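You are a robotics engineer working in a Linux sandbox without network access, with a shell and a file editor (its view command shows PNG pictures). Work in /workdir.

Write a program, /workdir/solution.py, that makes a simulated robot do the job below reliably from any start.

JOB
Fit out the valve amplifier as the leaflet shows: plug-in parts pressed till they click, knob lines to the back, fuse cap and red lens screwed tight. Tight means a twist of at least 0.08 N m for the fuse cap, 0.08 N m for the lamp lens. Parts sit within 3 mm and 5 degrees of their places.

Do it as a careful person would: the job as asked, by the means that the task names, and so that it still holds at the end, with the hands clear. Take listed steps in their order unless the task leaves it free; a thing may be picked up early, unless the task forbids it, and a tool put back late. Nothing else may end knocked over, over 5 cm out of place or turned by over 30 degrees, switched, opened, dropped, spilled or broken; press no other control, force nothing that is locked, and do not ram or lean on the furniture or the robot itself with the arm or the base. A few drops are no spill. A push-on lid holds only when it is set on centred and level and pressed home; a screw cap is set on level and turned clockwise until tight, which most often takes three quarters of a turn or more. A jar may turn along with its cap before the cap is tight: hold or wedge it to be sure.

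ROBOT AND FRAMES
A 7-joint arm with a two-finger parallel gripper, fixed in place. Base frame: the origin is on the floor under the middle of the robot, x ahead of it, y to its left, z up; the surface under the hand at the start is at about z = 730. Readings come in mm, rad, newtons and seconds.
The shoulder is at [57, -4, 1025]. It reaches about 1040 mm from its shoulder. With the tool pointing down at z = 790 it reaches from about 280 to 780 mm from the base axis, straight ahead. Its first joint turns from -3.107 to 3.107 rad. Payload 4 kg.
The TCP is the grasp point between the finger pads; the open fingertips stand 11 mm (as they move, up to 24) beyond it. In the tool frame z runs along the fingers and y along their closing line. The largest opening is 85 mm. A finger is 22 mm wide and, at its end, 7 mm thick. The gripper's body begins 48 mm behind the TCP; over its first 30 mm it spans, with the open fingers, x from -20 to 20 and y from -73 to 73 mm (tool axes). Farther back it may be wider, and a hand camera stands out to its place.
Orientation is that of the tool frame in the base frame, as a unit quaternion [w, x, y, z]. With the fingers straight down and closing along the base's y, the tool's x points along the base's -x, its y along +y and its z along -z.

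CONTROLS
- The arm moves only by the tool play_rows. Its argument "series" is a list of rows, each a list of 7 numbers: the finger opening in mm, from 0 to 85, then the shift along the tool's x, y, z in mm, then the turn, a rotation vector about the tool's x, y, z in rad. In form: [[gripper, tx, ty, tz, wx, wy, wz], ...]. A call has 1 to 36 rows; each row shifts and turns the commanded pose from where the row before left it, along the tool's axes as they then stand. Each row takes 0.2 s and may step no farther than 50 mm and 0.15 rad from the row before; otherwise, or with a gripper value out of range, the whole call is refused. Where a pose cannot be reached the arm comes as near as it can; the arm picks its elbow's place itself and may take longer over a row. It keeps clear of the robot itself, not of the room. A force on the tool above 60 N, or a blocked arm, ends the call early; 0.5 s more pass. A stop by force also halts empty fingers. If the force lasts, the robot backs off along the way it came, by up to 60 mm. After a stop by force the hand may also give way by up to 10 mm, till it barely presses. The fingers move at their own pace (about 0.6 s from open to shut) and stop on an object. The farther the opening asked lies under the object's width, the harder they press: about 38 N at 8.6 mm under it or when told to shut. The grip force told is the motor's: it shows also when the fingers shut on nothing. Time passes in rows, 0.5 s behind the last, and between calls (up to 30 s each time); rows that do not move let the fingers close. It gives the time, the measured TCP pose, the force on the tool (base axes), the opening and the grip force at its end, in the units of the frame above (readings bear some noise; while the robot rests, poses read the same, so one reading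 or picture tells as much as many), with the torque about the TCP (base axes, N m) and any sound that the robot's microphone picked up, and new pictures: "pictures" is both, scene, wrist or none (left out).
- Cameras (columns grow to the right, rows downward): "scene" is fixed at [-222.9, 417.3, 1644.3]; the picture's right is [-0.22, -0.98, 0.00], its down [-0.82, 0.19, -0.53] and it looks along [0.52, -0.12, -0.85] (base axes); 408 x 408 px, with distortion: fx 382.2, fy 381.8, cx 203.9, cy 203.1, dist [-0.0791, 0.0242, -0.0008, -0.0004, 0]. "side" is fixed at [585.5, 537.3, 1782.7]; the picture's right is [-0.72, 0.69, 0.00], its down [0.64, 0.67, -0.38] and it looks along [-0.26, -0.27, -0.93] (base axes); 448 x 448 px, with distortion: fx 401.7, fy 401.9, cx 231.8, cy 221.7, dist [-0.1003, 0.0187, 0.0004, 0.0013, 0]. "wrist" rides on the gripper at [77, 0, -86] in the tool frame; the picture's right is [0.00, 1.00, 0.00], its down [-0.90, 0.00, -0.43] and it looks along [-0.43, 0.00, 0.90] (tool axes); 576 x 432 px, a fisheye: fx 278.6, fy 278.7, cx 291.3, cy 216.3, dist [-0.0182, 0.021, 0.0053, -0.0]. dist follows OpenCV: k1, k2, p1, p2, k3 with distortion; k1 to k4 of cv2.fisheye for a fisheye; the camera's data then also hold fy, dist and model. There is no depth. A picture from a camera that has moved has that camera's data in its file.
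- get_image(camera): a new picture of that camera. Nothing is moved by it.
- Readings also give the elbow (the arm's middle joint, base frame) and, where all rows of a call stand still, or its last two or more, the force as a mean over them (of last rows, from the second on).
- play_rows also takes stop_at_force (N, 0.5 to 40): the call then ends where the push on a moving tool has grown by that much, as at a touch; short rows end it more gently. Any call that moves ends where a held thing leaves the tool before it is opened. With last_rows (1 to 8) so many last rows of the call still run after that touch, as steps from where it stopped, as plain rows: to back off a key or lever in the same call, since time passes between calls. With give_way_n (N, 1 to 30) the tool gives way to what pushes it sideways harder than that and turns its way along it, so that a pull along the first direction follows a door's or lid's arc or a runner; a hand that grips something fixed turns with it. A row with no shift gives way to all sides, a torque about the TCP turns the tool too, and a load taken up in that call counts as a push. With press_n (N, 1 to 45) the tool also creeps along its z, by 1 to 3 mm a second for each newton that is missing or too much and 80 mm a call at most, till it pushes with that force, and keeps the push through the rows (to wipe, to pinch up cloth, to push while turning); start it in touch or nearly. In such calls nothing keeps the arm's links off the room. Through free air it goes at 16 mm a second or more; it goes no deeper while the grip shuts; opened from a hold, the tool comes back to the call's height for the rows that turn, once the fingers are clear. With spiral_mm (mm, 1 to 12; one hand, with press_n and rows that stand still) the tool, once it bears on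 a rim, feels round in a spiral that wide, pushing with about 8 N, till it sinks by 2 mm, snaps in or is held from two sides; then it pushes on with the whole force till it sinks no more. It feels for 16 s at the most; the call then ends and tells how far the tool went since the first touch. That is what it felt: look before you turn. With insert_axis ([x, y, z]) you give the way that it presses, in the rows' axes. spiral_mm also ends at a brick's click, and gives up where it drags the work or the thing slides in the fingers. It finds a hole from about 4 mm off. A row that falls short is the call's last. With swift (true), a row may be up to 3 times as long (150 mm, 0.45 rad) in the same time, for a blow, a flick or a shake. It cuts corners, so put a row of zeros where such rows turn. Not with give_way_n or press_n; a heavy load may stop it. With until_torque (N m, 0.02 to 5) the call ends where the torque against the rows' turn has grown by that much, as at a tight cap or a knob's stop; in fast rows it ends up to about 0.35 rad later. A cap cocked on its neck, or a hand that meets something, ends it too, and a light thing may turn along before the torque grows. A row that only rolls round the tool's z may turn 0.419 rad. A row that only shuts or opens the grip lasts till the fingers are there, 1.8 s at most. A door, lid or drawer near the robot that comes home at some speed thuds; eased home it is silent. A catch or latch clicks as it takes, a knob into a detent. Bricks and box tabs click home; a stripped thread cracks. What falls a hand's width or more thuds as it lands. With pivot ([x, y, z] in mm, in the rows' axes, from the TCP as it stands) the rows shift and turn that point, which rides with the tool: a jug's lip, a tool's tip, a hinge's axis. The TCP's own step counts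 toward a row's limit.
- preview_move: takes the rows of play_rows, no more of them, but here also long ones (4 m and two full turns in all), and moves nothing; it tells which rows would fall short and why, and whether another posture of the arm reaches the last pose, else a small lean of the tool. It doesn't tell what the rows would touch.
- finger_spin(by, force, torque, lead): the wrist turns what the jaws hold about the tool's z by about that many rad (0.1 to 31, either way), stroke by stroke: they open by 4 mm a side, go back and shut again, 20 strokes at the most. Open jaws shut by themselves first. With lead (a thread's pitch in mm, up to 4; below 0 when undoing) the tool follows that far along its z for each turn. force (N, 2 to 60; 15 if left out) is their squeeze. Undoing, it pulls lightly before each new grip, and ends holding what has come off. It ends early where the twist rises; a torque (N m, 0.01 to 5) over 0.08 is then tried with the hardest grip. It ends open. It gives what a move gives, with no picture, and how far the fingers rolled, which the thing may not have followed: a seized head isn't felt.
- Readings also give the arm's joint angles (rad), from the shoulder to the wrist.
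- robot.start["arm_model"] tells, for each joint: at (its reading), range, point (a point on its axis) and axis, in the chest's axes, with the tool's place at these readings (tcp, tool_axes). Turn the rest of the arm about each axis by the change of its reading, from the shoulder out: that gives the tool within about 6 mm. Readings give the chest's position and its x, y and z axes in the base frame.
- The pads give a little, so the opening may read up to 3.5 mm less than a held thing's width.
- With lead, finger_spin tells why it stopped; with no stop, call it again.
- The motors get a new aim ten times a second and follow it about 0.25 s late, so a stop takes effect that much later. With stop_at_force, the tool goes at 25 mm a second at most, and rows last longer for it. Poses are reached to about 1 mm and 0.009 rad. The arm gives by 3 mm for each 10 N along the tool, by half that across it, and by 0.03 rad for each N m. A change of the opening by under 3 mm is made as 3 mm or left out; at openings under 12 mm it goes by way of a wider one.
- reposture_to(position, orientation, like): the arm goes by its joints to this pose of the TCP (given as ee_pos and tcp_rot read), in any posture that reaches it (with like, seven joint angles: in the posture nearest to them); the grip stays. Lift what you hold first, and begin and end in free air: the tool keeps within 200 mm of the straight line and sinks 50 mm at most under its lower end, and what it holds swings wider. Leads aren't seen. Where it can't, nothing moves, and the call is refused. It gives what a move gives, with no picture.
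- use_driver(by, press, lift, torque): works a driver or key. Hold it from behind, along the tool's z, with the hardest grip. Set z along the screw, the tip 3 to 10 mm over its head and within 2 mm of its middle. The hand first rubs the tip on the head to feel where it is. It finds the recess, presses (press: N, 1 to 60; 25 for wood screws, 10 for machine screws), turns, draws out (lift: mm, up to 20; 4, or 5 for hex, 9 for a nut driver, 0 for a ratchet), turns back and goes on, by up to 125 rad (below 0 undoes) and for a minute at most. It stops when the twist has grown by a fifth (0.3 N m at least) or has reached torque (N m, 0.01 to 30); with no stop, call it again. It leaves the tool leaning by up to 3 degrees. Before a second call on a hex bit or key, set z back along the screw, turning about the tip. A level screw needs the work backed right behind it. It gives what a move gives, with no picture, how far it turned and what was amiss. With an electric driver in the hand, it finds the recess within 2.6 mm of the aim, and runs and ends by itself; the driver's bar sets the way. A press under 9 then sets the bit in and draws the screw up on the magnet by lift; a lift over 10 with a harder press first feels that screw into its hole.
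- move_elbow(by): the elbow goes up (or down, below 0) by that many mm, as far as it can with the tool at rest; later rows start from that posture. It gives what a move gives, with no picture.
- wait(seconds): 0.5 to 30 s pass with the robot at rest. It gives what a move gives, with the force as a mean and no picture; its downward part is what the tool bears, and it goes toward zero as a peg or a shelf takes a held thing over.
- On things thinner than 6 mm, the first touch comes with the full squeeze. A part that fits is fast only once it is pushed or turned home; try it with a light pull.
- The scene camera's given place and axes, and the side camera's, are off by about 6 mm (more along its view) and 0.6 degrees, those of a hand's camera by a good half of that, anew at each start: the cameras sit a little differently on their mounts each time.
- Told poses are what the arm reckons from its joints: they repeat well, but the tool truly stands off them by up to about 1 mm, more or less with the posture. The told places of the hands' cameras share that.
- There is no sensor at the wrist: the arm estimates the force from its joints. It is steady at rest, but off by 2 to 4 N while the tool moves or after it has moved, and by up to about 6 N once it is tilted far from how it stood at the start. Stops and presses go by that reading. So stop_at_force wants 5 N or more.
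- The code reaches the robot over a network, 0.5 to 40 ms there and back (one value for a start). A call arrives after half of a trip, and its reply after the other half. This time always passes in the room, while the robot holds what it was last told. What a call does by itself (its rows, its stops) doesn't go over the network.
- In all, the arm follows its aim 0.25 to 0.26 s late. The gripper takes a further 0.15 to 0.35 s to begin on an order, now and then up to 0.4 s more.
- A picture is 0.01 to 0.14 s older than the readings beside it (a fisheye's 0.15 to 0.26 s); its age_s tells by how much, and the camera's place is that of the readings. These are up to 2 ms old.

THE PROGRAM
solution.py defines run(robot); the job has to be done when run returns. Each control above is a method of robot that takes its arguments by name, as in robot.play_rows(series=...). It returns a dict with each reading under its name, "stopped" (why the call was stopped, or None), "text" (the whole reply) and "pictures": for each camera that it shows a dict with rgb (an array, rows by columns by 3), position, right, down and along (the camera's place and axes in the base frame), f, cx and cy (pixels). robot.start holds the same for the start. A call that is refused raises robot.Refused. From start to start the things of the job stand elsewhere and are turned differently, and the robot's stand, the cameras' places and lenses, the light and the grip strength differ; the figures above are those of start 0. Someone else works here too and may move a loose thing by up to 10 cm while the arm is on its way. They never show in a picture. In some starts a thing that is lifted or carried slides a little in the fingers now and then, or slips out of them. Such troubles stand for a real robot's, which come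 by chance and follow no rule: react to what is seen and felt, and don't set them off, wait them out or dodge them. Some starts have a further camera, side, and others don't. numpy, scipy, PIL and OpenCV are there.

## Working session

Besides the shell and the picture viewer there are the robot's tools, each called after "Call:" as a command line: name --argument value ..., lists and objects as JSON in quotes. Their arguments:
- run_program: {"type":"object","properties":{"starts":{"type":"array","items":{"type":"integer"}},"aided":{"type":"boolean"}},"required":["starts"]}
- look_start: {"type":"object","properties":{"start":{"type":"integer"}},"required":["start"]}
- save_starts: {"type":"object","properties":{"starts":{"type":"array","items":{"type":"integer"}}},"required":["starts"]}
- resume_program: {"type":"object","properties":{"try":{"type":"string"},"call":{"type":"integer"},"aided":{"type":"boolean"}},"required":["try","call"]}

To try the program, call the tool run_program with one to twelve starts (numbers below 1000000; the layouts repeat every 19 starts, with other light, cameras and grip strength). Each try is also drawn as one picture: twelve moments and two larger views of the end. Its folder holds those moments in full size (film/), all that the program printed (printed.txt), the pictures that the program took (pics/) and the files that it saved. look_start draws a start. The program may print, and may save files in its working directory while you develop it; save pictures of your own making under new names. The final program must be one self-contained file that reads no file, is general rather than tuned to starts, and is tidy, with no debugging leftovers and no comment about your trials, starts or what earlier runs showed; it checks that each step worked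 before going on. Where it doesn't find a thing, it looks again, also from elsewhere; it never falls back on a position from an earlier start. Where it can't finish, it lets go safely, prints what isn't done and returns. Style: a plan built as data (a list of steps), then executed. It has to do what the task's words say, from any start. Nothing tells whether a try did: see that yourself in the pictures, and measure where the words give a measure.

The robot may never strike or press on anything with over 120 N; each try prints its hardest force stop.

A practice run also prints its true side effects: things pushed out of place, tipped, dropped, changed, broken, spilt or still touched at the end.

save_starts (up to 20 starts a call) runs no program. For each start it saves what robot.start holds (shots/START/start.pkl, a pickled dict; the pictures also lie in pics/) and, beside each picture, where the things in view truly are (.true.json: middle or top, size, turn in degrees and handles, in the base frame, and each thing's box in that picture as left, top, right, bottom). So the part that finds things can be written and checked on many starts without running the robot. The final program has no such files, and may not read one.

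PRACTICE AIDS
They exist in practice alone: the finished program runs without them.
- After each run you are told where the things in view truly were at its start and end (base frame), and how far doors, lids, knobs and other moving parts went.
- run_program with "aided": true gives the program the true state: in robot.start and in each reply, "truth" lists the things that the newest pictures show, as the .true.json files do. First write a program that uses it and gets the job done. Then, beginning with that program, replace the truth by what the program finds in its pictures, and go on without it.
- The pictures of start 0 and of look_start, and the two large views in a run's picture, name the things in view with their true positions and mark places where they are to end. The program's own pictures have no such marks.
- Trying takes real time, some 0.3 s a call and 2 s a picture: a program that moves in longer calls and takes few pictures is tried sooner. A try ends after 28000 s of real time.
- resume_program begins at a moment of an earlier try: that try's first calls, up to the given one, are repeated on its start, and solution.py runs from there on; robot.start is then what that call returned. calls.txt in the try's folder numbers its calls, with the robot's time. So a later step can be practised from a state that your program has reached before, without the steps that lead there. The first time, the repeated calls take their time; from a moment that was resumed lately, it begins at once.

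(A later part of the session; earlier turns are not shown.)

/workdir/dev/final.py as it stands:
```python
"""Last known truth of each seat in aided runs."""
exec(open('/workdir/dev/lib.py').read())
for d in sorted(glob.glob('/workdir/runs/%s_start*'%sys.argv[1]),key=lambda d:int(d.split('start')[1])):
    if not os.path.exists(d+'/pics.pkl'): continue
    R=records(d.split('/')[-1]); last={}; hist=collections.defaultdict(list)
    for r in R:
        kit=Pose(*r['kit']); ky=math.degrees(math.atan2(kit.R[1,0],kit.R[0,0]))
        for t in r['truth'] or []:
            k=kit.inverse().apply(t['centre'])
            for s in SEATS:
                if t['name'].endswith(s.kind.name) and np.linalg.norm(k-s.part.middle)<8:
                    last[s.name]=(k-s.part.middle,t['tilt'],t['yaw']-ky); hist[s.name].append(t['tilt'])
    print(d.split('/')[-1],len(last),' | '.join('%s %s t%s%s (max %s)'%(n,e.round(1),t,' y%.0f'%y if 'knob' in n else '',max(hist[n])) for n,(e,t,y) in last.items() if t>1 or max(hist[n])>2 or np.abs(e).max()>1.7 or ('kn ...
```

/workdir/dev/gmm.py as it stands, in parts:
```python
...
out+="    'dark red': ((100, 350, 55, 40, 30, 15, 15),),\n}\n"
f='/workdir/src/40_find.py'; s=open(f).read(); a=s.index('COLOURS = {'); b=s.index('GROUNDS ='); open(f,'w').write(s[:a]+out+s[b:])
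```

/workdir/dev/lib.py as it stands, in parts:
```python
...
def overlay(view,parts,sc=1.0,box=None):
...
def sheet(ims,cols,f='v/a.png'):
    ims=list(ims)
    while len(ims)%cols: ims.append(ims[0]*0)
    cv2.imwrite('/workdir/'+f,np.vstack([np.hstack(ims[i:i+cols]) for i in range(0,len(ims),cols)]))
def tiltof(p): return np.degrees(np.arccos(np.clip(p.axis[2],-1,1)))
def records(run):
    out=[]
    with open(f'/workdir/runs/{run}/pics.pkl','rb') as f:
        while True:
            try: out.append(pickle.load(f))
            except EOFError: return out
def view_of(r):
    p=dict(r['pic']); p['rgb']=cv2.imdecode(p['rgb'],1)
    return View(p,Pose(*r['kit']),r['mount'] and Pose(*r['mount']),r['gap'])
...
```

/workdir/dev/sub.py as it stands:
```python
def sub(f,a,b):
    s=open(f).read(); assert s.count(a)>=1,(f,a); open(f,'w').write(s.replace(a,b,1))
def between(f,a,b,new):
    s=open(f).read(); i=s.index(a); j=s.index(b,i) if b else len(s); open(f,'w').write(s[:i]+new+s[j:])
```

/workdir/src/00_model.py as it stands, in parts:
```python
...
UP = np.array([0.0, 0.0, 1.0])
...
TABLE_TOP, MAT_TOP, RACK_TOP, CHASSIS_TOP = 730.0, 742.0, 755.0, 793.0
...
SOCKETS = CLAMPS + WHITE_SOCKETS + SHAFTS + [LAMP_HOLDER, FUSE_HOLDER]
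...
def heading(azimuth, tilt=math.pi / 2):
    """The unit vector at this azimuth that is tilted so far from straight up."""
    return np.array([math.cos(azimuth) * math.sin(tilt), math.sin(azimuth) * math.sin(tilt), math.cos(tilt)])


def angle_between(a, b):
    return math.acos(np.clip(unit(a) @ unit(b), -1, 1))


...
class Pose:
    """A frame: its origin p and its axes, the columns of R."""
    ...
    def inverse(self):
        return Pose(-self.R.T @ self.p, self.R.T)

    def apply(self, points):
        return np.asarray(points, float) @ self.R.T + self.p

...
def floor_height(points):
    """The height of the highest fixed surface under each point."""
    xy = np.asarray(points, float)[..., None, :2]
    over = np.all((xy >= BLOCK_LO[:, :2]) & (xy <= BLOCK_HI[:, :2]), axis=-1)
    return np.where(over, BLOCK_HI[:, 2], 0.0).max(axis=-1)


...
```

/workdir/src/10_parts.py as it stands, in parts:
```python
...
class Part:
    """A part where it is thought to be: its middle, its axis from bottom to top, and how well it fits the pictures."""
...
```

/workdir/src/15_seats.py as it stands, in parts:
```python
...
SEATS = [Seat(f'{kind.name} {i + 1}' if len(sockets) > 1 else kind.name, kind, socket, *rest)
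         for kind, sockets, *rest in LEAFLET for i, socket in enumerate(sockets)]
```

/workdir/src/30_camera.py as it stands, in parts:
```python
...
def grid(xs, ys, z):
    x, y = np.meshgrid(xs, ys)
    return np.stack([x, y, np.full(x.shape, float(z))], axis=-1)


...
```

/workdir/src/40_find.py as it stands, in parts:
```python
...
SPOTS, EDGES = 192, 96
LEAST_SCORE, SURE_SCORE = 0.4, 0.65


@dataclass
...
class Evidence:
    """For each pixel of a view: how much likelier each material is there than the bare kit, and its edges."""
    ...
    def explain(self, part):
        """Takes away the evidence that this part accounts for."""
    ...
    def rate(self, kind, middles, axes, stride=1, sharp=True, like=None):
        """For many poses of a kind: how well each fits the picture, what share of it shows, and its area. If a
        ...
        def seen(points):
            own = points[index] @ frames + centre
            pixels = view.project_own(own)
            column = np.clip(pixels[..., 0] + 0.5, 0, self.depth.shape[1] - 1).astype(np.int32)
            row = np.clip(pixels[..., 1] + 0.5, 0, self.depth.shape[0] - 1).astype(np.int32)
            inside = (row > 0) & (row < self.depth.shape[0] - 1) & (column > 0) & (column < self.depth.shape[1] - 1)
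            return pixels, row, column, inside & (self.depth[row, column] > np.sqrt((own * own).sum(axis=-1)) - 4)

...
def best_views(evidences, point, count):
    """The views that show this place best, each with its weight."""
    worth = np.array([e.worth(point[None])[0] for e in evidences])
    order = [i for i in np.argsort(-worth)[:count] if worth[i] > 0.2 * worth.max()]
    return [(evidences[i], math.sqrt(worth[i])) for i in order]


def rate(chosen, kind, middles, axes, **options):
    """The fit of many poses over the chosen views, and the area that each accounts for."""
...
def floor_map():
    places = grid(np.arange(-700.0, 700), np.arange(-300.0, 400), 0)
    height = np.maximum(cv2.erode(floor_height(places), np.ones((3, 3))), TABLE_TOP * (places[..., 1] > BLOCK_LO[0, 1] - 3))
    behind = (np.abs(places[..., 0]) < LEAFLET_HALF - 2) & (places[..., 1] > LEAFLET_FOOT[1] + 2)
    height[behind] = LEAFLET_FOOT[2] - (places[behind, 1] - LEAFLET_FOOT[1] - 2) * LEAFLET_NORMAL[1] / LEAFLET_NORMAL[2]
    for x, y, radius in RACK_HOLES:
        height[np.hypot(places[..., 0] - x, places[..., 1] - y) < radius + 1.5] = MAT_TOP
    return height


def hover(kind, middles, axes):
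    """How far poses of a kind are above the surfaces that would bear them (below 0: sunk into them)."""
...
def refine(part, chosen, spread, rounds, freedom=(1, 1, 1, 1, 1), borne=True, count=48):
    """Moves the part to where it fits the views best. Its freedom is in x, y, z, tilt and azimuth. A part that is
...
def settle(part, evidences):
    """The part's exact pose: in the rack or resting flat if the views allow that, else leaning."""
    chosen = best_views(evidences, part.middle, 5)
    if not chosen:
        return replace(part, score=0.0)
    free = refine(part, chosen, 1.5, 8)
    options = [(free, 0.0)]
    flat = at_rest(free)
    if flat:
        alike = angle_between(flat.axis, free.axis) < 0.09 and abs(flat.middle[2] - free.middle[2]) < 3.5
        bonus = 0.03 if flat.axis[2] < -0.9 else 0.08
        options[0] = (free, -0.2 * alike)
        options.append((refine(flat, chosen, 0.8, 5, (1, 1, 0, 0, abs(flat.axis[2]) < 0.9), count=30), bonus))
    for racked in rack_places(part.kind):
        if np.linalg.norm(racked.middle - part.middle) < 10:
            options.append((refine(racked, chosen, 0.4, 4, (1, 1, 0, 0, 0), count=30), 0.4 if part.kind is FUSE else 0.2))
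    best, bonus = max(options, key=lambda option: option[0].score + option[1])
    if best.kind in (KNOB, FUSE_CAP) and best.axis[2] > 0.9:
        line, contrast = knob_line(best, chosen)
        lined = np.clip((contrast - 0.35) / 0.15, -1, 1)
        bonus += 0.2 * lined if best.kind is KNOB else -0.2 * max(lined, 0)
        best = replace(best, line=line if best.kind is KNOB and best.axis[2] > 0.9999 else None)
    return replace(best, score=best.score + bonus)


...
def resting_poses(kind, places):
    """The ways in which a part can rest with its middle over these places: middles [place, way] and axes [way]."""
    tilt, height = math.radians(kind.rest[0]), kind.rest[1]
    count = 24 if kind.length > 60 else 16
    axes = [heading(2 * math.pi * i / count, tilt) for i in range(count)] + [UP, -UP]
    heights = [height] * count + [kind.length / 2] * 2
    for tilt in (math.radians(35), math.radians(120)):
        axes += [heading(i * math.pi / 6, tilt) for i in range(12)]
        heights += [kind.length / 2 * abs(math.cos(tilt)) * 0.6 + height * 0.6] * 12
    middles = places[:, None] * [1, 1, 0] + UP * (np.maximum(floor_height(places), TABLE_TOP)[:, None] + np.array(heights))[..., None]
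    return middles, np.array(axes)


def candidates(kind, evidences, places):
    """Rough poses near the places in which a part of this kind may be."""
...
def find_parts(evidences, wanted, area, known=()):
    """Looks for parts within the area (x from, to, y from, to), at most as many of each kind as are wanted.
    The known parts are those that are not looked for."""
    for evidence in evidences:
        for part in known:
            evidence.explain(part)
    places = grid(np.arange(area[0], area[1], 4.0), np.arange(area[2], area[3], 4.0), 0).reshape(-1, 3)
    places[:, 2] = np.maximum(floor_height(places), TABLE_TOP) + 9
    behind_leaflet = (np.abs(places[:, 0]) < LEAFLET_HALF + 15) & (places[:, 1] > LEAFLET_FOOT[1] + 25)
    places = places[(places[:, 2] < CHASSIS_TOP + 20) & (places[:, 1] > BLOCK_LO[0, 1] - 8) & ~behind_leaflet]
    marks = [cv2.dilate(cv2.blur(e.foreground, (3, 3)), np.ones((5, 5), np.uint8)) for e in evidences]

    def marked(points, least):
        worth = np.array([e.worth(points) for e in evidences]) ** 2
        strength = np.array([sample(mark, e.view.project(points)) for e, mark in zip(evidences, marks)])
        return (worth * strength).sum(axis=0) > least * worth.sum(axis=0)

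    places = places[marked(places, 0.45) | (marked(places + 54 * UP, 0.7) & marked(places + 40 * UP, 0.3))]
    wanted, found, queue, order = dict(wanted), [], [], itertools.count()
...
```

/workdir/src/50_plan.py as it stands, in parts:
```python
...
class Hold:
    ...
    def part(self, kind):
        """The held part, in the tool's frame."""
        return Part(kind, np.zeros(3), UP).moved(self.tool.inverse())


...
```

Call:
run_program --starts '[17,2001,2005,2006]' --aided true

```text
start 17: the program ran to its end; ended at 1413 s after 663 calls; force stops 0; side effects: none; picture: runs/030_start17/film.png
truly, at the start (base frame, mm): small valve middle [335.0, 217.0, 752.0], turned 132.0 degrees; valve shield middle [747.0, 228.0, 756.0], turned -167.0 degrees; small valve middle [207.0, 591.0, 741.0], turned 121.0 degrees; valve shield middle [473.0, 124.0, 756.0], turned -103.0 degrees; small valve middle [360.0, 461.0, 770.0], turned -103.0 degrees; valve shield middle [760.0, 37.0, 756.0], turned 156.0 degrees; power valve middle [301.0, 513.0, 790.0], turned -45.0 degrees; power valve middle [312.0, 689.0, 746.0], turned -68.0 degrees; rectifier valve middle [415.0, 610.0, 764.0], turned 56.0 degrees; smoothing capacitor middle [725.0, 176.0, 760.0], turned -135.0 degrees; smoothing capacitor middle [840.0, 70.0, 759.0], turned 65.0 degrees; pilot lamp middle [199.0, 315.0, 736.0], turned 63.0 degrees; fuse cap middle [732.0, -4.0, 753.0], turned -45.0 degrees; lamp lens middle [684.0, -51.0, 757.0], turned -45.0 degrees; control knob middle [605.0, 28.0, 751.0], turned -20.0 degrees; control knob middle [645.0, -11.0, 751.0], turned -85.0 degrees
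truly, at the end (base frame, mm): small valve middle [335.0, 217.0, 752.0], turned 132.0 degrees; valve shield middle [747.0, 228.0, 756.0], turned -167.0 degrees; small valve middle [207.0, 591.0, 741.0], turned 121.0 degrees; valve shield middle [473.0, 124.0, 756.0], turned -103.0 degrees; small valve middle [360.0, 461.0, 770.0], turned -103.0 degrees; valve shield middle [760.0, 37.0, 756.0], turned 156.0 degrees; power valve middle [301.0, 513.0, 790.0], turned -45.0 degrees; power valve middle [312.0, 689.0, 746.0], turned -68.0 degrees; rectifier valve middle [613.0, 261.0, 823.0], turned -39.0 degrees; smoothing capacitor middle [585.0, 330.0, 821.0], turned -102.0 degrees; smoothing capacitor middle [548.0, 367.0, 821.0], turned -52.0 degrees; pilot lamp middle [199.0, 315.0, 736.0], turned 63.0 degrees; fuse cap middle [732.0, -4.0, 753.0], turned -45.0 degrees; lamp lens middle [684.0, -51.0, 757.0], turned -45.0 degrees; control knob middle [605.0, 28.0, 751.0], turned -20.0 degrees; control knob middle [645.0, -11.0, 751.0], turned -85.0 degrees
Stopped at fitting rectifier valve: no such part was seen. Not done: fitting rectifier valve, fitting power valve 1, fitting power valve 2, fitting small valve 1, fitting small valve 2, fitting small valve 3, fitting valve shield 1, fitting valve shield 2, fitting valve shield 3, fitting pilot lamp, fitting fuse, fitting lamp lens, fitting fuse cap, fitting control knob 1, fitting control knob 2, fitting control knob 3, fitting control knob 4, fitting control knob 5.
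troubles 20

start 2001: the program ran to its end; ended at 1759 s after 886 calls; force stops 0; side effects: none; picture: runs/030_start2001/film.png
truly, at the start (base frame, mm): fuse middle [174.0, 450.0, 758.0], turned -45.0 degrees; small valve middle [271.0, 358.0, 752.0], turned 127.0 degrees; valve shield middle [657.0, 207.0, 756.0], turned 139.0 degrees; small valve middle [321.0, 269.0, 752.0], turned 153.0 degrees; valve shield middle [709.0, 138.0, 756.0], turned 148.0 degrees; small valve middle [367.0, 282.0, 752.0], turned 52.0 degrees; valve shield middle [611.0, -46.0, 756.0], turned -174.0 degrees; power valve middle [425.0, 598.0, 758.0], turned 22.0 degrees; power valve middle [378.0, 648.0, 758.0], turned -18.0 degrees; rectifier valve middle [346.0, 570.0, 799.0], turned -45.0 degrees; smoothing capacitor middle [783.0, 190.0, 760.0], turned -139.0 degrees; smoothing capacitor middle [793.0, 77.0, 759.0], turned -143.0 degrees; pilot lamp middle [216.0, 346.0, 748.0], turned 161.0 degrees; fuse cap middle [726.0, 22.0, 753.0], turned 90.0 degrees; lamp lens middle [649.0, -15.0, 757.0], turned -45.0 degrees; control knob middle [570.0, 64.0, 751.0], turned -20.0 degrees
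truly, at the end (base frame, mm): small valve middle [271.0, 358.0, 752.0], turned 127.0 degrees; valve shield middle [657.0, 207.0, 756.0], turned 139.0 degrees; small valve middle [321.0, 269.0, 752.0], turned 153.0 degrees; valve shield middle [709.0, 138.0, 756.0], turned 148.0 degrees; small valve middle [367.0, 282.0, 752.0], turned 52.0 degrees; valve shield middle [611.0, -46.0, 756.0], turned -174.0 degrees; power valve middle [561.0, 305.0, 829.0], turned -160.0 degrees; power valve middle [526.0, 303.0, 842.0], turned -133.0 degrees; rectifier valve middle [589.0, 327.0, 849.0], turned -59.0 degrees; smoothing capacitor middle [513.0, 403.0, 820.0], turned -100.0 degrees; smoothing capacitor middle [549.0, 366.0, 821.0], turned 18.0 degrees; pilot lamp middle [216.0, 346.0, 748.0], turned 161.0 degrees; fuse cap middle [726.0, 22.0, 753.0], turned 90.0 degrees; lamp lens middle [649.0, -15.0, 757.0], turned -45.0 degrees; control knob middle [570.0, 64.0, 751.0], turned -20.0 degrees; control knob middle [610.0, 24.0, 751.0], turned -85.0 degrees
Stopped at fitting power valve 2: no such part was seen. Not done: fitting power valve 2, fitting small valve 1, fitting small valve 2, fitting small valve 3, fitting valve shield 1, fitting valve shield 2, fitting valve shield 3, fitting pilot lamp, fitting fuse, fitting lamp lens, fitting fuse cap, fitting control knob 1, fitting control knob 2, fitting control knob 3, fitting control knob 4, fitting control knob 5.
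troubles 23

start 2005: the program ran to its end; ended at 2388 s after 1182 calls; force stops 0; side effects: none; picture: runs/030_start2005/film.png
truly, at the start (base frame, mm): small valve middle [97.0, 404.0, 752.0], turned 31.0 degrees; valve shield middle [605.0, 152.0, 756.0], turned -67.0 degrees; small valve middle [308.0, 252.0, 752.0], turned -154.0 degrees; valve shield middle [662.0, 141.0, 756.0], turned -151.0 degrees; small valve middle [51.0, 453.0, 753.0], turned 13.0 degrees; valve shield middle [564.0, -68.0, 756.0], turned -70.0 degrees; power valve middle [103.0, 692.0, 746.0], turned 148.0 degrees; power valve middle [260.0, 651.0, 758.0], turned -114.0 degrees; rectifier valve middle [276.0, 570.0, 799.0], turned -45.0 degrees; smoothing capacitor middle [688.0, 200.0, 760.0], turned -95.0 degrees; smoothing capacitor middle [774.0, 187.0, 760.0], turned 169.0 degrees; pilot lamp middle [92.0, 548.0, 736.0], turned -123.0 degrees; fuse cap middle [672.0, 4.0, 741.0], turned -78.0 degrees; lamp lens middle [578.0, -15.0, 757.0], turned -45.0 degrees; control knob middle [499.0, 64.0, 751.0], turned -20.0 degrees; control knob middle [523.0, 14.0, 751.0], turned 42.0 degrees
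truly, at the end (base frame, mm): small valve middle [381.0, 379.0, 823.0], turned 61.0 degrees; valve shield middle [346.0, 414.0, 826.0], turned 171.0 degrees; small valve middle [345.0, 414.0, 823.0], turned 162.0 degrees; valve shield middle [381.0, 378.0, 826.0], turned -141.0 degrees; small valve middle [416.0, 343.0, 823.0], turned 167.0 degrees; valve shield middle [416.0, 343.0, 826.0], turned -143.0 degrees; power valve middle [498.0, 261.0, 841.0], turned -76.0 degrees; power valve middle [458.0, 301.0, 841.0], turned -65.0 degrees; rectifier valve middle [518.0, 326.0, 849.0], turned -126.0 degrees; smoothing capacitor middle [478.0, 366.0, 820.0], turned -7.0 degrees; smoothing capacitor middle [442.0, 402.0, 821.0], turned -2.0 degrees; pilot lamp middle [480.0, 180.0, 808.0], turned 135.0 degrees; fuse cap middle [523.0, 216.0, 818.0], turned -61.0 degrees; lamp lens middle [480.0, 180.0, 813.0], turned -38.0 degrees; control knob middle [372.0, 299.0, 805.0], turned -47.0 degrees; control knob middle [408.0, 264.0, 805.0], turned -47.0 degrees
troubles 7

start 2006: the program ran to its end; ended at 2635 s after 1348 calls; force stops 0; side effects: none; picture: runs/030_start2006/film.png
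truly, at the start (base frame, mm): fuse middle [139.0, 486.0, 758.0], turned -45.0 degrees; small valve middle [160.0, 611.0, 740.0], turned 137.0 degrees; valve shield middle [629.0, 191.0, 774.0], turned -45.0 degrees; small valve middle [266.0, 423.0, 753.0], turned -42.0 degrees; valve shield middle [668.0, 152.0, 774.0], turned -45.0 degrees; small valve middle [263.0, 718.0, 740.0], turned 126.0 degrees; valve shield middle [837.0, 2.0, 744.0], turned -40.0 degrees; power valve middle [387.0, 662.0, 758.0], turned -155.0 degrees; power valve middle [290.0, 523.0, 790.0], turned -45.0 degrees; rectifier valve middle [311.0, 605.0, 799.0], turned -45.0 degrees; smoothing capacitor middle [673.0, 223.0, 759.0], turned 84.0 degrees; smoothing capacitor middle [781.0, 240.0, 759.0], turned 85.0 degrees; pilot lamp middle [252.0, 378.0, 748.0], turned -164.0 degrees; fuse cap middle [677.0, 74.0, 753.0], turned 92.0 degrees; lamp lens middle [621.0, -8.0, 753.0], turned 136.0 degrees; control knob middle [535.0, 99.0, 751.0], turned -20.0 degrees
truly, at the end (base frame, mm): small valve middle [416.0, 414.0, 823.0], turned 4.0 degrees; valve shield middle [417.0, 414.0, 826.0], turned -46.0 degrees; small valve middle [381.0, 449.0, 823.0], turned 104.0 degrees; valve shield middle [452.0, 378.0, 826.0], turned -105.0 degrees; small valve middle [452.0, 379.0, 823.0], turned 94.0 degrees; valve shield middle [381.0, 449.0, 826.0], turned -71.0 degrees; power valve middle [495.0, 336.0, 841.0], turned -75.0 degrees; power valve middle [534.0, 296.0, 841.0], turned 91.0 degrees; rectifier valve middle [554.0, 362.0, 849.0], turned 11.0 degrees; smoothing capacitor middle [514.0, 401.0, 820.0], turned -88.0 degrees; smoothing capacitor middle [477.0, 438.0, 820.0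], turned -35.0 degrees; fuse cap middle [559.0, 251.0, 818.0], turned 110.0 degrees; lamp lens middle [516.0, 216.0, 813.0], turned 10.0 degrees; control knob middle [373.0, 370.0, 805.0], turned -44.0 degrees; control knob middle [443.0, 299.0, 805.0], turned -44.0 degrees; control knob middle [337.0, 405.0, 805.0], turned -45.0 degrees
troubles 8
```

```bash
cd /workdir && export OMP_NUM_THREADS=1 && python dev/summ.py 030 | cut -c1-1500; python dev/final.py 030 | cut -c1-400; awk '/NOTE inject/{f=1} f' runs/030_start17/log.txt | grep -v -E "repo|REFUSED" | head -30 | cut -c1-170
```

```text
030_start17 | capacitor 2: HOLD [2.0, -1.2, -0.0] t0/4.1 | rectifier: NOTE inject hover | rectifier: PRESS_TOP -4.2 () | rectifier: NOTE back_out False | rectifier: injected | rectifier: no such part was seen | rectifier: the part is no longer where it was | rectifier: no such part was seen | rectifier: no such part was seen | rectifier: no such part was seen | rectifier: no such part was seen | rectifier: no such part was seen | rectifier: no such part was seen | rectifier: no such part was seen | rectifier: no such part was seen | rectifier: no such part was seen | rectifier: no such part was seen | rectifier: no such part was seen | rectifier: no such part was seen | rectifier: no such part was seen | rectifier: no such part was seen | rectifier: no such part was seen | rectifier: no such part was seen | rectifier: no such part was seen | END real 896 cpu 353
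030_start2001 | capacitor 2: NOTE inject sunk | capacitor 2: PRESS_TOP 5.2 () | capacitor 2: NOTE back_out True | capacitor 2: PRESS_TOP 5.2 (20, 35) | capacitor 2: the part did not get fast | rectifier: NOTE inject hover | rectifier: NOTE back_out False | rectifier: injected | rectifier: the part is no longer where it was | rectifier: HOLD [-2.0, 0.5, 2.0] t0/5.1 | power 1: NOTE inject sunk | power 1: PRESS_TOP 6.9 () | power 1: NOTE back_out True | power 1: SEATED [-4.6, -0.7, 1.2] t5 | power 2: NOTE inject hover | power 2: PRESS_TOP -5.3 () | power 2: NOTE back_out False | power 2: injected | power 2: no such part was seen | power 2: no such part was seen | power 2: no such part was seen | power 2: no such part was seen | power 2: no such part was seen | power 2: the part is no longer where it was | power 2: no such part was seen | power 2: no such part was seen | power 2: no such part was seen | power 2: the part is no longer where it was | power 2: no such part was seen | power 2: no such part was seen | power 2: no such part was seen | power 2: no such part was seen | power 2: no such part was seen | power 2: the part is no longer where it was | power 2: no such part was seen | power 2: no such part was seen | power 2: no such part was seen | END real 1021 cpu 336
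030_start2005 | capacitor 1: NOTE inject sunk | capacitor 1: PRESS_TOP 5.4 () | capacitor 1: NOTE back_out True | capacitor 1: PRESS_TOP 5.5 (20, 35) | capacitor 1: HOLD [6.8, -0.8, 2.2] t6/0.3 | capacitor 1: the part did not get fast | rectifier: NOTE inject entry | rectifier: PRESS_TOP -5.3 () | rectifier: NOTE back_out False | rectifier: injected | rectifier: FREE rectifier valve [ 27.4 118.9 762. ] az 2 tilt 85.0 sc 0 | rectifier: NOTE stroke [-45.6 118.9 779.2] [142.   0.   0.] | rectifier: the hand cannot get at the part | small 1: lifting failed: stopped in row 3: the held thing left the tool; the command | small 2: NOTE inject sunk | small 2: PRESS_TOP -4.7 () | small 2: NOTE back_out False | small 2: injected | small 2: HOLD [2.3, -0.4, -1.6] t96/89.7 | small 2: HOLD [1.6, -0.2, -1.4] t7/0.1 | small 2: SEATED [-0.7, 2.1, 1.0] t4 | shield 3: NOTE inject sunk | shield 3: NOTE back_out True | lamp lens: NOTE inject entry | lamp lens: PRESS_TOP 3.4 () | lamp lens: NOTE back_out True | lamp lens: HOLD [0.6, 0.2, -4.7] t0/0.1 | lamp lens: the part did not get fast | knob 1: NOTE inject hover | knob 1: NOTE back_out True | knob 1: the part did not get fast | END real 1178 cpu 116
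030_start2006 | rectifier: NOTE inject entry | rectifier: NOTE back_out False | rectifier: injected | power 1: NOTE inject entry | power 1: PRESS_TOP 4.7 () | power 1: NOTE back_out True | small 1: NOTE inject entry | small 1: PRESS_TOP -4.8 () | small 1: NOTE back_out False | small 1: injected | small 2: NOTE inject hover | small 2: PRESS_TOP -5.1 () | small 2: NOTE back_out False | small 2: injected | small 2: HOLD [-1.3, 0.5, -2.1] t96/90.2 | small 2: HOLD [-1.9, -0.0, -1.9] t6/0.0 | small 3: FREE small valve [-186.2   27.4  752.6] az -116 tilt 90.0 sc | small 3: NOTE stroke [-182.6   23.1  789.7] [-19.8   9.5   0. ] | small 3: the hand cannot get at the part | shield 1: NOTE inject hover | shield 1: NOTE back_out True | pilot lamp: NOTE inject entry | pilot lamp: NOTE back_out True | knob 1: NOTE inject hover | knob 1: NOTE back_out True | knob 1: the part did not get fast | knob 2: NOTE inject hover | knob 2: NOTE back_out True | knob 2: the part did not get fast | knob 4: NOTE inject entry | knob 4: NOTE back_out True | knob 4: the part did not get fast | knob 5: NOTE inject entry | knob 5: NOTE back_out True | knob 5: the part did not get fast | END real 1293 cpu 119
030_start17 2 
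030_start2001 4 power valve 1 [-4.6 -0.7  1.2] t5 (max 5)
030_start2005 17 small valve 1 [-0.2  0.9  1. ] t1 (max 3) | small valve 2 [0.  1.4 1. ] t1 (max 5) | control knob 3 [-0.   0.2  0.5] t0 y-2 (max 0) | control knob 4 [0.2 0.7 0.5] t0 y-2 (max 0)
030_start2006 18 rectifier valve [-0.2  0.5 -0.5] t0 (max 3) | small valve 2 [-0.5 -0.4  0.5] t0 (max 3)
  NOTE inject hover
    302 play n1  [ 64.3  46.4 885.4] F [1.6 0.7 1.2] gap 52.0  
    304 play n3  [ 65.6  45.4 885.3] F [1.  1.2 0. ] gap 52.0  
    306 play n5 stop_at_force=15 [ 65.5  45.6 920.5] F [1.7 0.8 0.1] gap 52.0  
    307 play n1  [ 65.5  45.6 920.5] F [1.7 0.8 0.1] gap 0.0  
    308 play n1  [ 65.5  45.6 920.5] F [1.8 0.8 0.1] gap 0.0  
    309 play n4  [ 65.5  45.6 920.5] F [1.8 0.8 0.1] gap 0.0  
    310 play n1 stop_at_force=12 [ 65.5  46.  935.3] F [0.7 1.2 0.1] gap 0.0  
    323 play n3 stop_at_force=12 [ 55.7  62.  939.7] F [-0.6  0.6 -0.2] gap 0.0  
    324 play n2 stop_at_force=10 [ 55.9  61.6 934.4] F [ 0.5  0.9 -0.1] gap 0.0  
    325 play n1 stop_at_force=10 [ 56.   61.4 932.8] F [-1.1  0.4  0. ] gap 0.0  
    327 play n10 stop_at_force=7 [ 55.7  63.4 924.5] F [-0.2  0.   0.2] gap 0.0  
    329 play n6  [ 56.5  61.8 966.8] F [-0.3 -0.2  0.4] gap 0.0  
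  PRESS_TOP -4.2 ()
    331 play n1  [ 56.2  61.9 966.7] F [-0.3 -0.3  0.5] gap 85.1  
  AROUND valve shield [187.1 104.9 756. ] az 148 tilt 90.0 sc 1.46
  AROUND fuse [-76.1 -59.4 809. ] az 0 tilt 0.0 sc 0.69
  NOTE back_out False
  TROUBLE in set_in injected
  SURVEY valve shield [  67.1 -163.2  756. ] az -149 tilt 90.0 sc 1.46
  SURVEY valve shield [187.  102.9 756. ] az 147 tilt 90.0 sc 1.39
  SURVEY valve shield [331.7 -23.3 756. ] az 111 tilt 90.0 sc 1.44
  SURVEY power valve [-447.9  124.7  746. ] az 67 tilt 92.0 sc 1.05
  SURVEY power valve [-330.8   -8.7  790.5] az 0 tilt 0.0 sc 0.91
  SURVEY control knob [227.8 -71.7 751.5] az 0 tilt 0.0 sc 1.44 line 148.0
  SURVEY control knob [ 284.3 -138.6  751.5] az 0 tilt 0.0 sc 1.42 line 50.4
  SURVEY control knob [ 227.9 -138.9  751.5] az 0 tilt 0.0 sc 1.45 line 112.7
  SURVEY control knob [282.  -85.  751.5] az 0 tilt 0.0 sc 1.48 line 174.8
  SURVEY small valve [ -97.  -194.5  752.6] az 86 tilt 90.0 sc 0.92
  SURVEY control knob [ 142.4 -153.2  751.5] az 0 tilt 0.0 sc 1.34 line -87.0
```

```bash
cd /workdir && export OMP_NUM_THREADS=1 && for f in runs/0{1[5-9],2,30}*/log.txt; do awk -v f=$f '/^==/{s=$2" "$3} /left the tool|has slipped/{print substr(f,6,14), s, substr($0,1,120)}' $f; done | head -30; echo; for f in runs/0{2[2-8],30}*/log.txt; do python - $f <<'E'
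import sys,re
seat=''
for l in open(sys.argv[1]):
    if l.startswith('=='): seat=l[3:l.index(' real')]; prev=None
    if l.startswith('  MOVE'): n=0
    if l.startswith('  HOLD'):
        m=re.search(r'\[(.*?)\] tilt (\S+) / (\S+)',l); v=[float(x) for x in m[1].split()]; n+=1
        if n<3 and max(map(abs,v))<25 and (max(map(abs,v))>3 or abs(float(m[2])-float(m[3]))>5): print(sys.argv[1][5:19],seat,n,v,m[2],m[3])
E
done
```

```text
016_start3/log pilot lamp     1079 play n10 press_n=14 [113.8 -90.4 819.2] F [2.8 0.  1.1] gap 0.0 stopped in row 10: the held thing left the tool
016_start3/log pilot lamp       TEXT stopped in row 10: the held thing left the tool; the commanded pose is now the measured one
019_start14/lo pilot lamp     1137 repo n0  [-405.  -148.7  806.2] F [-1.1 -0.9 -0.4] gap 0.0 the held thing left the tool; the commanded pose is 
019_start14/lo pilot lamp   TROUBLE in set_down the arm stopped on its way: the held thing left the tool; the commanded pose is now the measured o
023_start60/lo valve shield     618 repo n0  [180.8  49.1 947.8] F [1.7 1.4 0.5] gap 0.0 the held thing left the tool; the commanded pose is now the
023_start60/lo valve shield   TROUBLE in set_in the arm stopped on its way: the held thing left the tool; the commanded pose is now the measured one
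023_start72/lo capacitor 2     248 repo n0  [230.5  59.7 880.8] F [2.5 1.2 1. ] gap 0.0 the held thing left the tool; the commanded pose is now the
023_start72/lo capacitor 2   TROUBLE in set_in the arm stopped on its way: the held thing left the tool; the commanded pose is now the measured one
028_start2001/ pilot lamp     860 play n10 press_n=7 [135.8 -97.4 817.3] F [ 1.3 -0.2 -2.7] gap 0.0 stopped in row 10: the held thing left the too
028_start2001/ pilot lamp   TROUBLE in check_hold the part has slipped
028_start2008/ small valve     581 play n6  [  17.3 -125.4  821. ] F [-1.  -0.2  0.3] gap 0.0 stopped in row 6: the held thing left the tool; the c
028_start2008/ small valve   TROUBLE in take lifting failed: stopped in row 6: the held thing left the tool; the commanded pose is now the measured
030_start2005/ small valve     720 play n3  [-280.8 -191.2  802.6] F [ 2.  -3.6 -0.5] gap 0.0 stopped in row 3: the held thing left the tool; the c
030_start2005/ small valve   TROUBLE in take lifting failed: stopped in row 3: the held thing left the tool; the commanded pose is now the measured

022_start12/lo small valve 3 2 [-2.3, 0.2, 3.9] 3 0.1
023_start59/lo valve shield 3 1 [-0.5, -0.7, 5.1] 90 100.0
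023_start59/lo pilot lamp 2 [-0.0, 0.2, -0.6] 8 0.1
023_start59/lo lamp lens 1 [0.4, -0.4, -0.5] 92 84.7
023_start60/lo pilot lamp 2 [1.5, -0.5, 0.5] 10 0.3
023_start60/lo pilot lamp 2 [0.6, -0.6, 0.7] 8 0.1
028_start2001/ valve shield 3 2 [0.7, 1.1, 2.7] 7 0.1
028_start2008/ small valve 1 2 [3.3, 0.6, 0.6] 1 0.1
028_start2008/ small valve 2 2 [-3.6, -0.7, 1.4] 12 0.4
030_start2001/ capacitor 2 1 [-3.5, -0.0, -2.7] 0 0.1
030_start2005/ capacitor 1 1 [6.8, -0.8, 2.2] 6 0.3
030_start2005/ small valve 2 1 [2.3, -0.4, -1.6] 96 89.7
030_start2005/ small valve 2 2 [1.6, -0.2, -1.4] 7 0.1
030_start2005/ lamp lens 1 [0.6, 0.2, -4.7] 0 0.1
030_start2006/ small valve 2 1 [-1.3, 0.5, -2.1] 96 90.2
030_start2006/ small valve 2 2 [-1.9, -0.0, -1.9] 6 0.0
```

```bash
cd /workdir && export OMP_NUM_THREADS=1 && cat > dev/vlost.py <<'E'
exec(open('/workdir/dev/lib.py').read())
ims=[]
for run,name,c in (('030_start17','rectifier valve',[613,261,823]),('030_start2001','power valve',[561,305,829])):
    R=records(run); R=[r for r in R if r['tag']=='search_around']
    R=[r for r in R if any(t['name']==name and np.linalg.norm(np.array(t['centre'])-c)<4 for t in r['truth'] or [])][:4]
    for r in R:
        v=view_of(r); k=Pose(*r['kit']).inverse().apply(c); ims.append(overlay(v,[],box=(k,230,300)))
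    print(k,[(t['tilt'],t['yaw']) for t in r['truth'] if t['name']==name and np.linalg.norm(np.array(t['centre'])-c)<4])
sheet(ims,4)
E
python dev/vlost.py
```

```text
[ 68.26  32.39 823.43] [(86, -39.0)]
[ 50.84  27.37 829.15] [(67, -160.0)]
```

View /workdir/v/a.png

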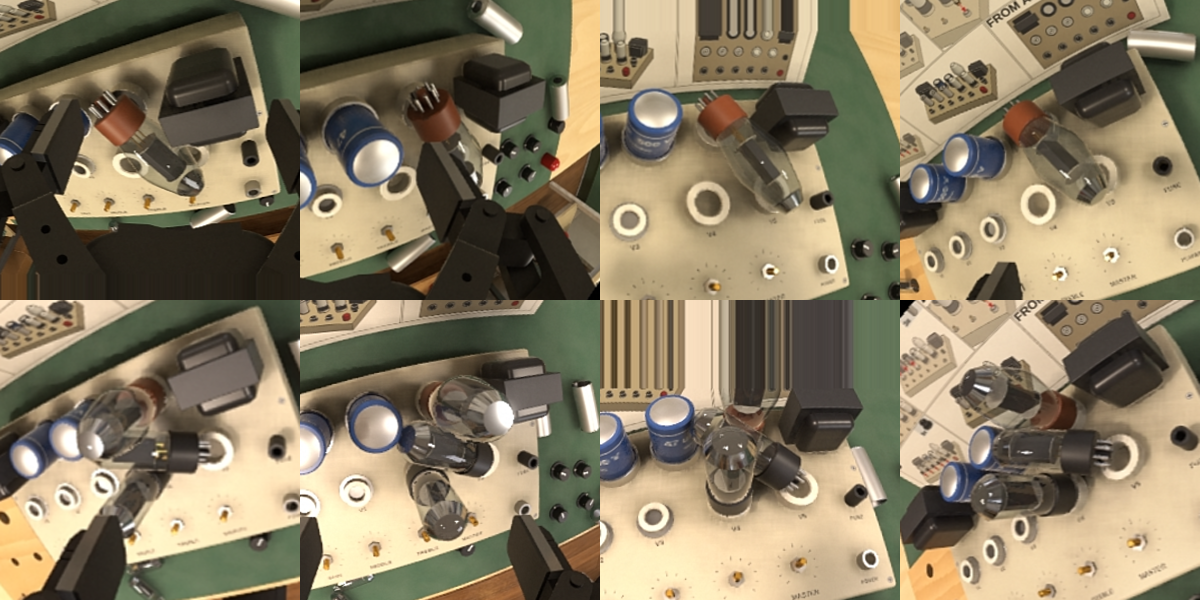

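```bash
cd /workdir && export OMP_NUM_THREADS=1 && python - <<'E'
exec(open('dev/sub.py').read())
sub('src/40_find.py','''        height[np.hypot(places[..., 0] - x, places[..., 1] - y) < radius + 1.5] = MAT_TOP
''','''        height[np.hypot(places[..., 0] - x, places[..., 1] - y) < radius + 1.5] = MAT_TOP
    for s in SOCKETS:
        radius = np.hypot(places[..., 0] - s.x, places[..., 1] - s.y)
        height[(radius < s.outer + (0 if s.inner else 1)) & (radius >= s.inner)] = s.rim
''')
E
cat > dev/tlost.py <<'E'
"""Replays the searches after injected drops."""
exec(open('/workdir/dev/lib.py').read())
ims=[]
for d in sorted(sum((glob.glob('/workdir/runs/%s*'%a) for a in sys.argv[1:]),[])):
    run=d.split('/')[-1]; R=records(run); seen=set()
    for tag,g in itertools.groupby(R,key=lambda r:(r['tag'],r['seat'])):
        g=list(g)[:4]
        if tag[0]!='search_around' or tag[1] in seen: continue
        seen.add(tag[1]); i=[s.name for s in SEATS].index(tag[1]); seat=SEATS[i]; kit=Pose(*g[0]['kit']); ky=math.atan2(kit.R[1,0],kit.R[0,0])
        T={tuple(kit.inverse().apply(t['centre']).round()):t for r in g for t in r['truth'] or [] if t['name'].endswith(seat.kind.name)}
        T={k:t for k,t in T.items() if k[2]>795 and abs(k[0])<200 and not any(np.linalg.norm(k-s.part.middle)<6 for s in SEATS[:i])}
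        if not T: continue
        k,t=next(iter(T.items())); k=np.array(k)
        ev=[Evidence(view_of(r)) for r in g]; wanted=collections.Counter(s.kind for s in SEATS[i:]); x,y=seat.part.middle[:2]
        t0=time.time(); F=find_parts(ev,wanted,(x-135,x+135,y-135,y+135),[s.part for s in SEATS[:i]])
        F=[p for p in F if p.middle[2]>795]
        print(run,seat.name,k,t['tilt'],'->',' | '.join('%s %s t%.0f sc %.2f'%(p.kind.name,(p.middle-k).round(1),tiltof(p),p.score) for p in F),'%.0fs'%(time.time()-t0))
        ims+=[overlay(e.view,F,box=(k,200,200)) for e in ev[1::2]]
sheet(ims,6)
E
python dev/tlost.py 030
```

```text
030_start17 rectifier valve [ 68.  32. 823.] 86 ->  6s
030_start2001 power valve 2 [ 51.  27. 829.] 67 -> fuse cap [ 19.3 -11.4 -17.9] t73 sc 0.50 6s
030_start2005 small valve 2 [-93. -28. 807.] 97 -> small valve [-0.9 -1.8 -1.6] t96 sc 0.52 2s
030_start2006 small valve 2 [-45. -15. 806.] 96 -> small valve [-0.4 -0.2 -0.9] t95 sc 0.47 3s
```

```bash
cd /workdir && export OMP_NUM_THREADS=1 && cat > dev/tlost2.py <<'E'
exec(open('/workdir/dev/lib.py').read())
ims=[]
for run,sn,c,tilt,yaw in (('030_start17','rectifier valve',[68,32,823],86,-39),('030_start2001','power valve 2',[51,27,829],67,-160),('030_start2005','small valve 2',[-93,-28,807],97,None)):
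    R=[r for r in records(run) if r['tag']=='search_around' and r['seat']==sn][:4]; i=[s.name for s in SEATS].index(sn); seat=SEATS[i]
    ev=[Evidence(view_of(r)) for r in R]; c=np.array(c,float)
    for e in ev:
        for s in SEATS[:i]: e.explain(s.part)
    ch=best_views(ev,c,5)
    P=max((refine(Part(seat.kind,c,heading(a,math.radians(t))),ch,1.5,6,borne=False) for a in np.arange(12)*math.pi/6 for t in (tilt,180-tilt)),key=lambda p:p.score)
    print(run,P.middle-c,P.axis,'t%.0f'%tiltof(P),P.score,'hover',hover(P.kind,P.middle[None],P.axis[None]),[(round(w,2),*np.round([e.rate(P.kind,P.middle[None],P.axis[None],sharp=s)[0][0] for s in (0,1)],2),round(e.rate(P.kind,P.middle[None],P.axis[None])[1][0],2)) for e,w in ch])
    places=grid(np.arange(c[0]-12,c[0]+12,4.),np.arange(c[1]-12,c[1]+12,4.),802).reshape(-1,3)
    print('   cands',[(p.middle.round().tolist(),round(math.degrees(angle_between(p.axis,P.axis))),round(p.score,2)) for p in candidates(seat.kind,ev,places)[:4]])
    for e in ev[2:]:
        ims.append(overlay(e.view,[P],box=(c,200,300))); old=e.view.rgb; e.view.rgb=np.dstack([128+100*e.foreground]*3); ims.append(overlay(e.view,[],box=(c,200,300))); e.view.rgb=old
sheet(ims,4)
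E
python dev/tlost2.py
```

```text
030_start17 [ 1.22  0.22 -0.47] [ 0.41 -0.91  0.06] t87 0.4527817521868963 hover [-2.37] [(0.93, np.float64(0.14), np.float64(0.42), np.float64(0.9)), (0.83, np.float64(0.21), np.float64(0.45), np.float64(1.0)), (0.77, np.float64(0.12), np.float64(0.43), np.float64(1.0))]
   cands [([68.0, 28.0, 813.0], 6, np.float64(0.1))]
030_start2001 [ 0.21  0.68 -0.13] [-0.76  0.52  0.4 ] t67 0.2469023435876917 hover [-1.17] [(0.89, np.float64(0.19), np.float64(0.4), np.float64(1.0)), (0.77, np.float64(0.1), np.float64(0.17), np.float64(1.0)), (0.66, np.float64(0.13), np.float64(0.26), np.float64(1.0)), (0.58, np.float64(0.05), np.float64(0.15), np.float64(1.0))]
   cands [([55.0, 23.0, 809.0], 26, np.float64(0.15))]
030_start2005 [-0.84 -1.63 -1.4 ] [-0.44 -0.89 -0.1 ] t96 0.5117380616786952 hover [-0.48] [(0.71, np.float64(0.25), np.float64(0.46), np.float64(1.0)), (0.66, np.float64(0.2), np.float64(0.45), np.float64(1.0)), (0.59, np.float64(0.31), np.float64(0.62), np.float64(1.0)), (0.49, np.float64(0.28), np.float64(0.58), np.float64(1.0))]
   cands [([-93.0, -32.0, 804.0], 7, np.float64(0.24)), ([-93.0, -32.0, 804.0], 173, np.float64(0.16))]
```

View /workdir/v/a.png

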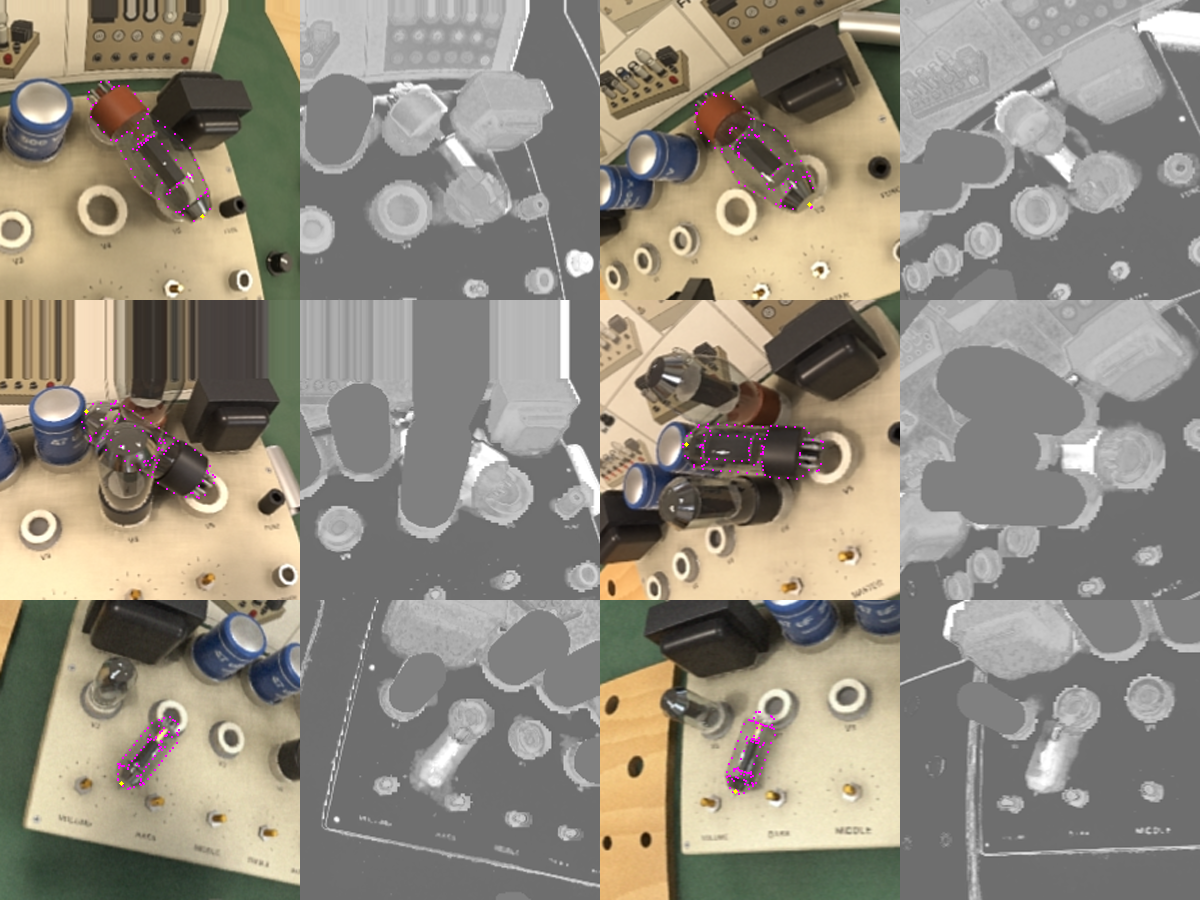

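```bash
cd /workdir && export OMP_NUM_THREADS=1 && python - <<'E'
exec(open('dev/sub.py').read())
f='src/40_find.py'
sub(f,'''    return replace(best, score=best.score + bonus)
''','''    if best.kind.length > 50 and floor_height(best.middle) == CHASSIS_TOP:
        bonus += 0.22  # a long part there shows against sockets and other parts
    return replace(best, score=best.score + bonus)
''')
sub(f,'''    """The ways in which a part can rest with its middle over these places: middles [place, way] and axes [way]."""''','''    """The ways in which a part can rest on the ground just under these places: middles [place, way] and axes [way]."""''')
sub(f,'''    middles = places[:, None] * [1, 1, 0] + UP * (np.maximum(floor_height(places), TABLE_TOP)[:, None] + np.array(heights))[..., None]
    return middles, np.array(axes)''','''    return places[:, None] + UP * (np.array(heights)[:, None] - PLACE_HEIGHT), np.array(axes)''')
sub(f,'''TABLE_TOP) + 9
''','''TABLE_TOP) + PLACE_HEIGHT
''')
sub(f,'''LEAST_SCORE, SURE_SCORE = 0.4, 0.65
''','''LEAST_SCORE, SURE_SCORE = 0.4, 0.65
PLACE_HEIGHT = 9.0  # how far above the ground parts are looked for
''')
sub(f,'''    marks = [cv2''','''    places = np.vstack([places, places[places[:, 2] > CHASSIS_TOP] + 13 * UP])
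    marks = [cv2''')
E
python dev/tlost.py 030
```

```text
030_start17 rectifier valve [ 68.  32. 823.] 86 -> rectifier valve [1.4 0.2 0.3] t85 sc 0.69 | fuse [-141.2  -89.2    0.7] t6 sc 0.66 7s
030_start2001 power valve 2 [ 51.  27. 829.] 67 -> fuse cap [ 23.3 -13.7 -10.9] t10 sc 0.58 8s
030_start2005 small valve 2 [-93. -28. 807.] 97 -> small valve [-0.9 -1.8 -1.6] t96 sc 0.74 3s
030_start2006 small valve 2 [-45. -15. 806.] 96 -> small valve [-0.4 -0.2 -0.9] t95 sc 0.69 4s
```

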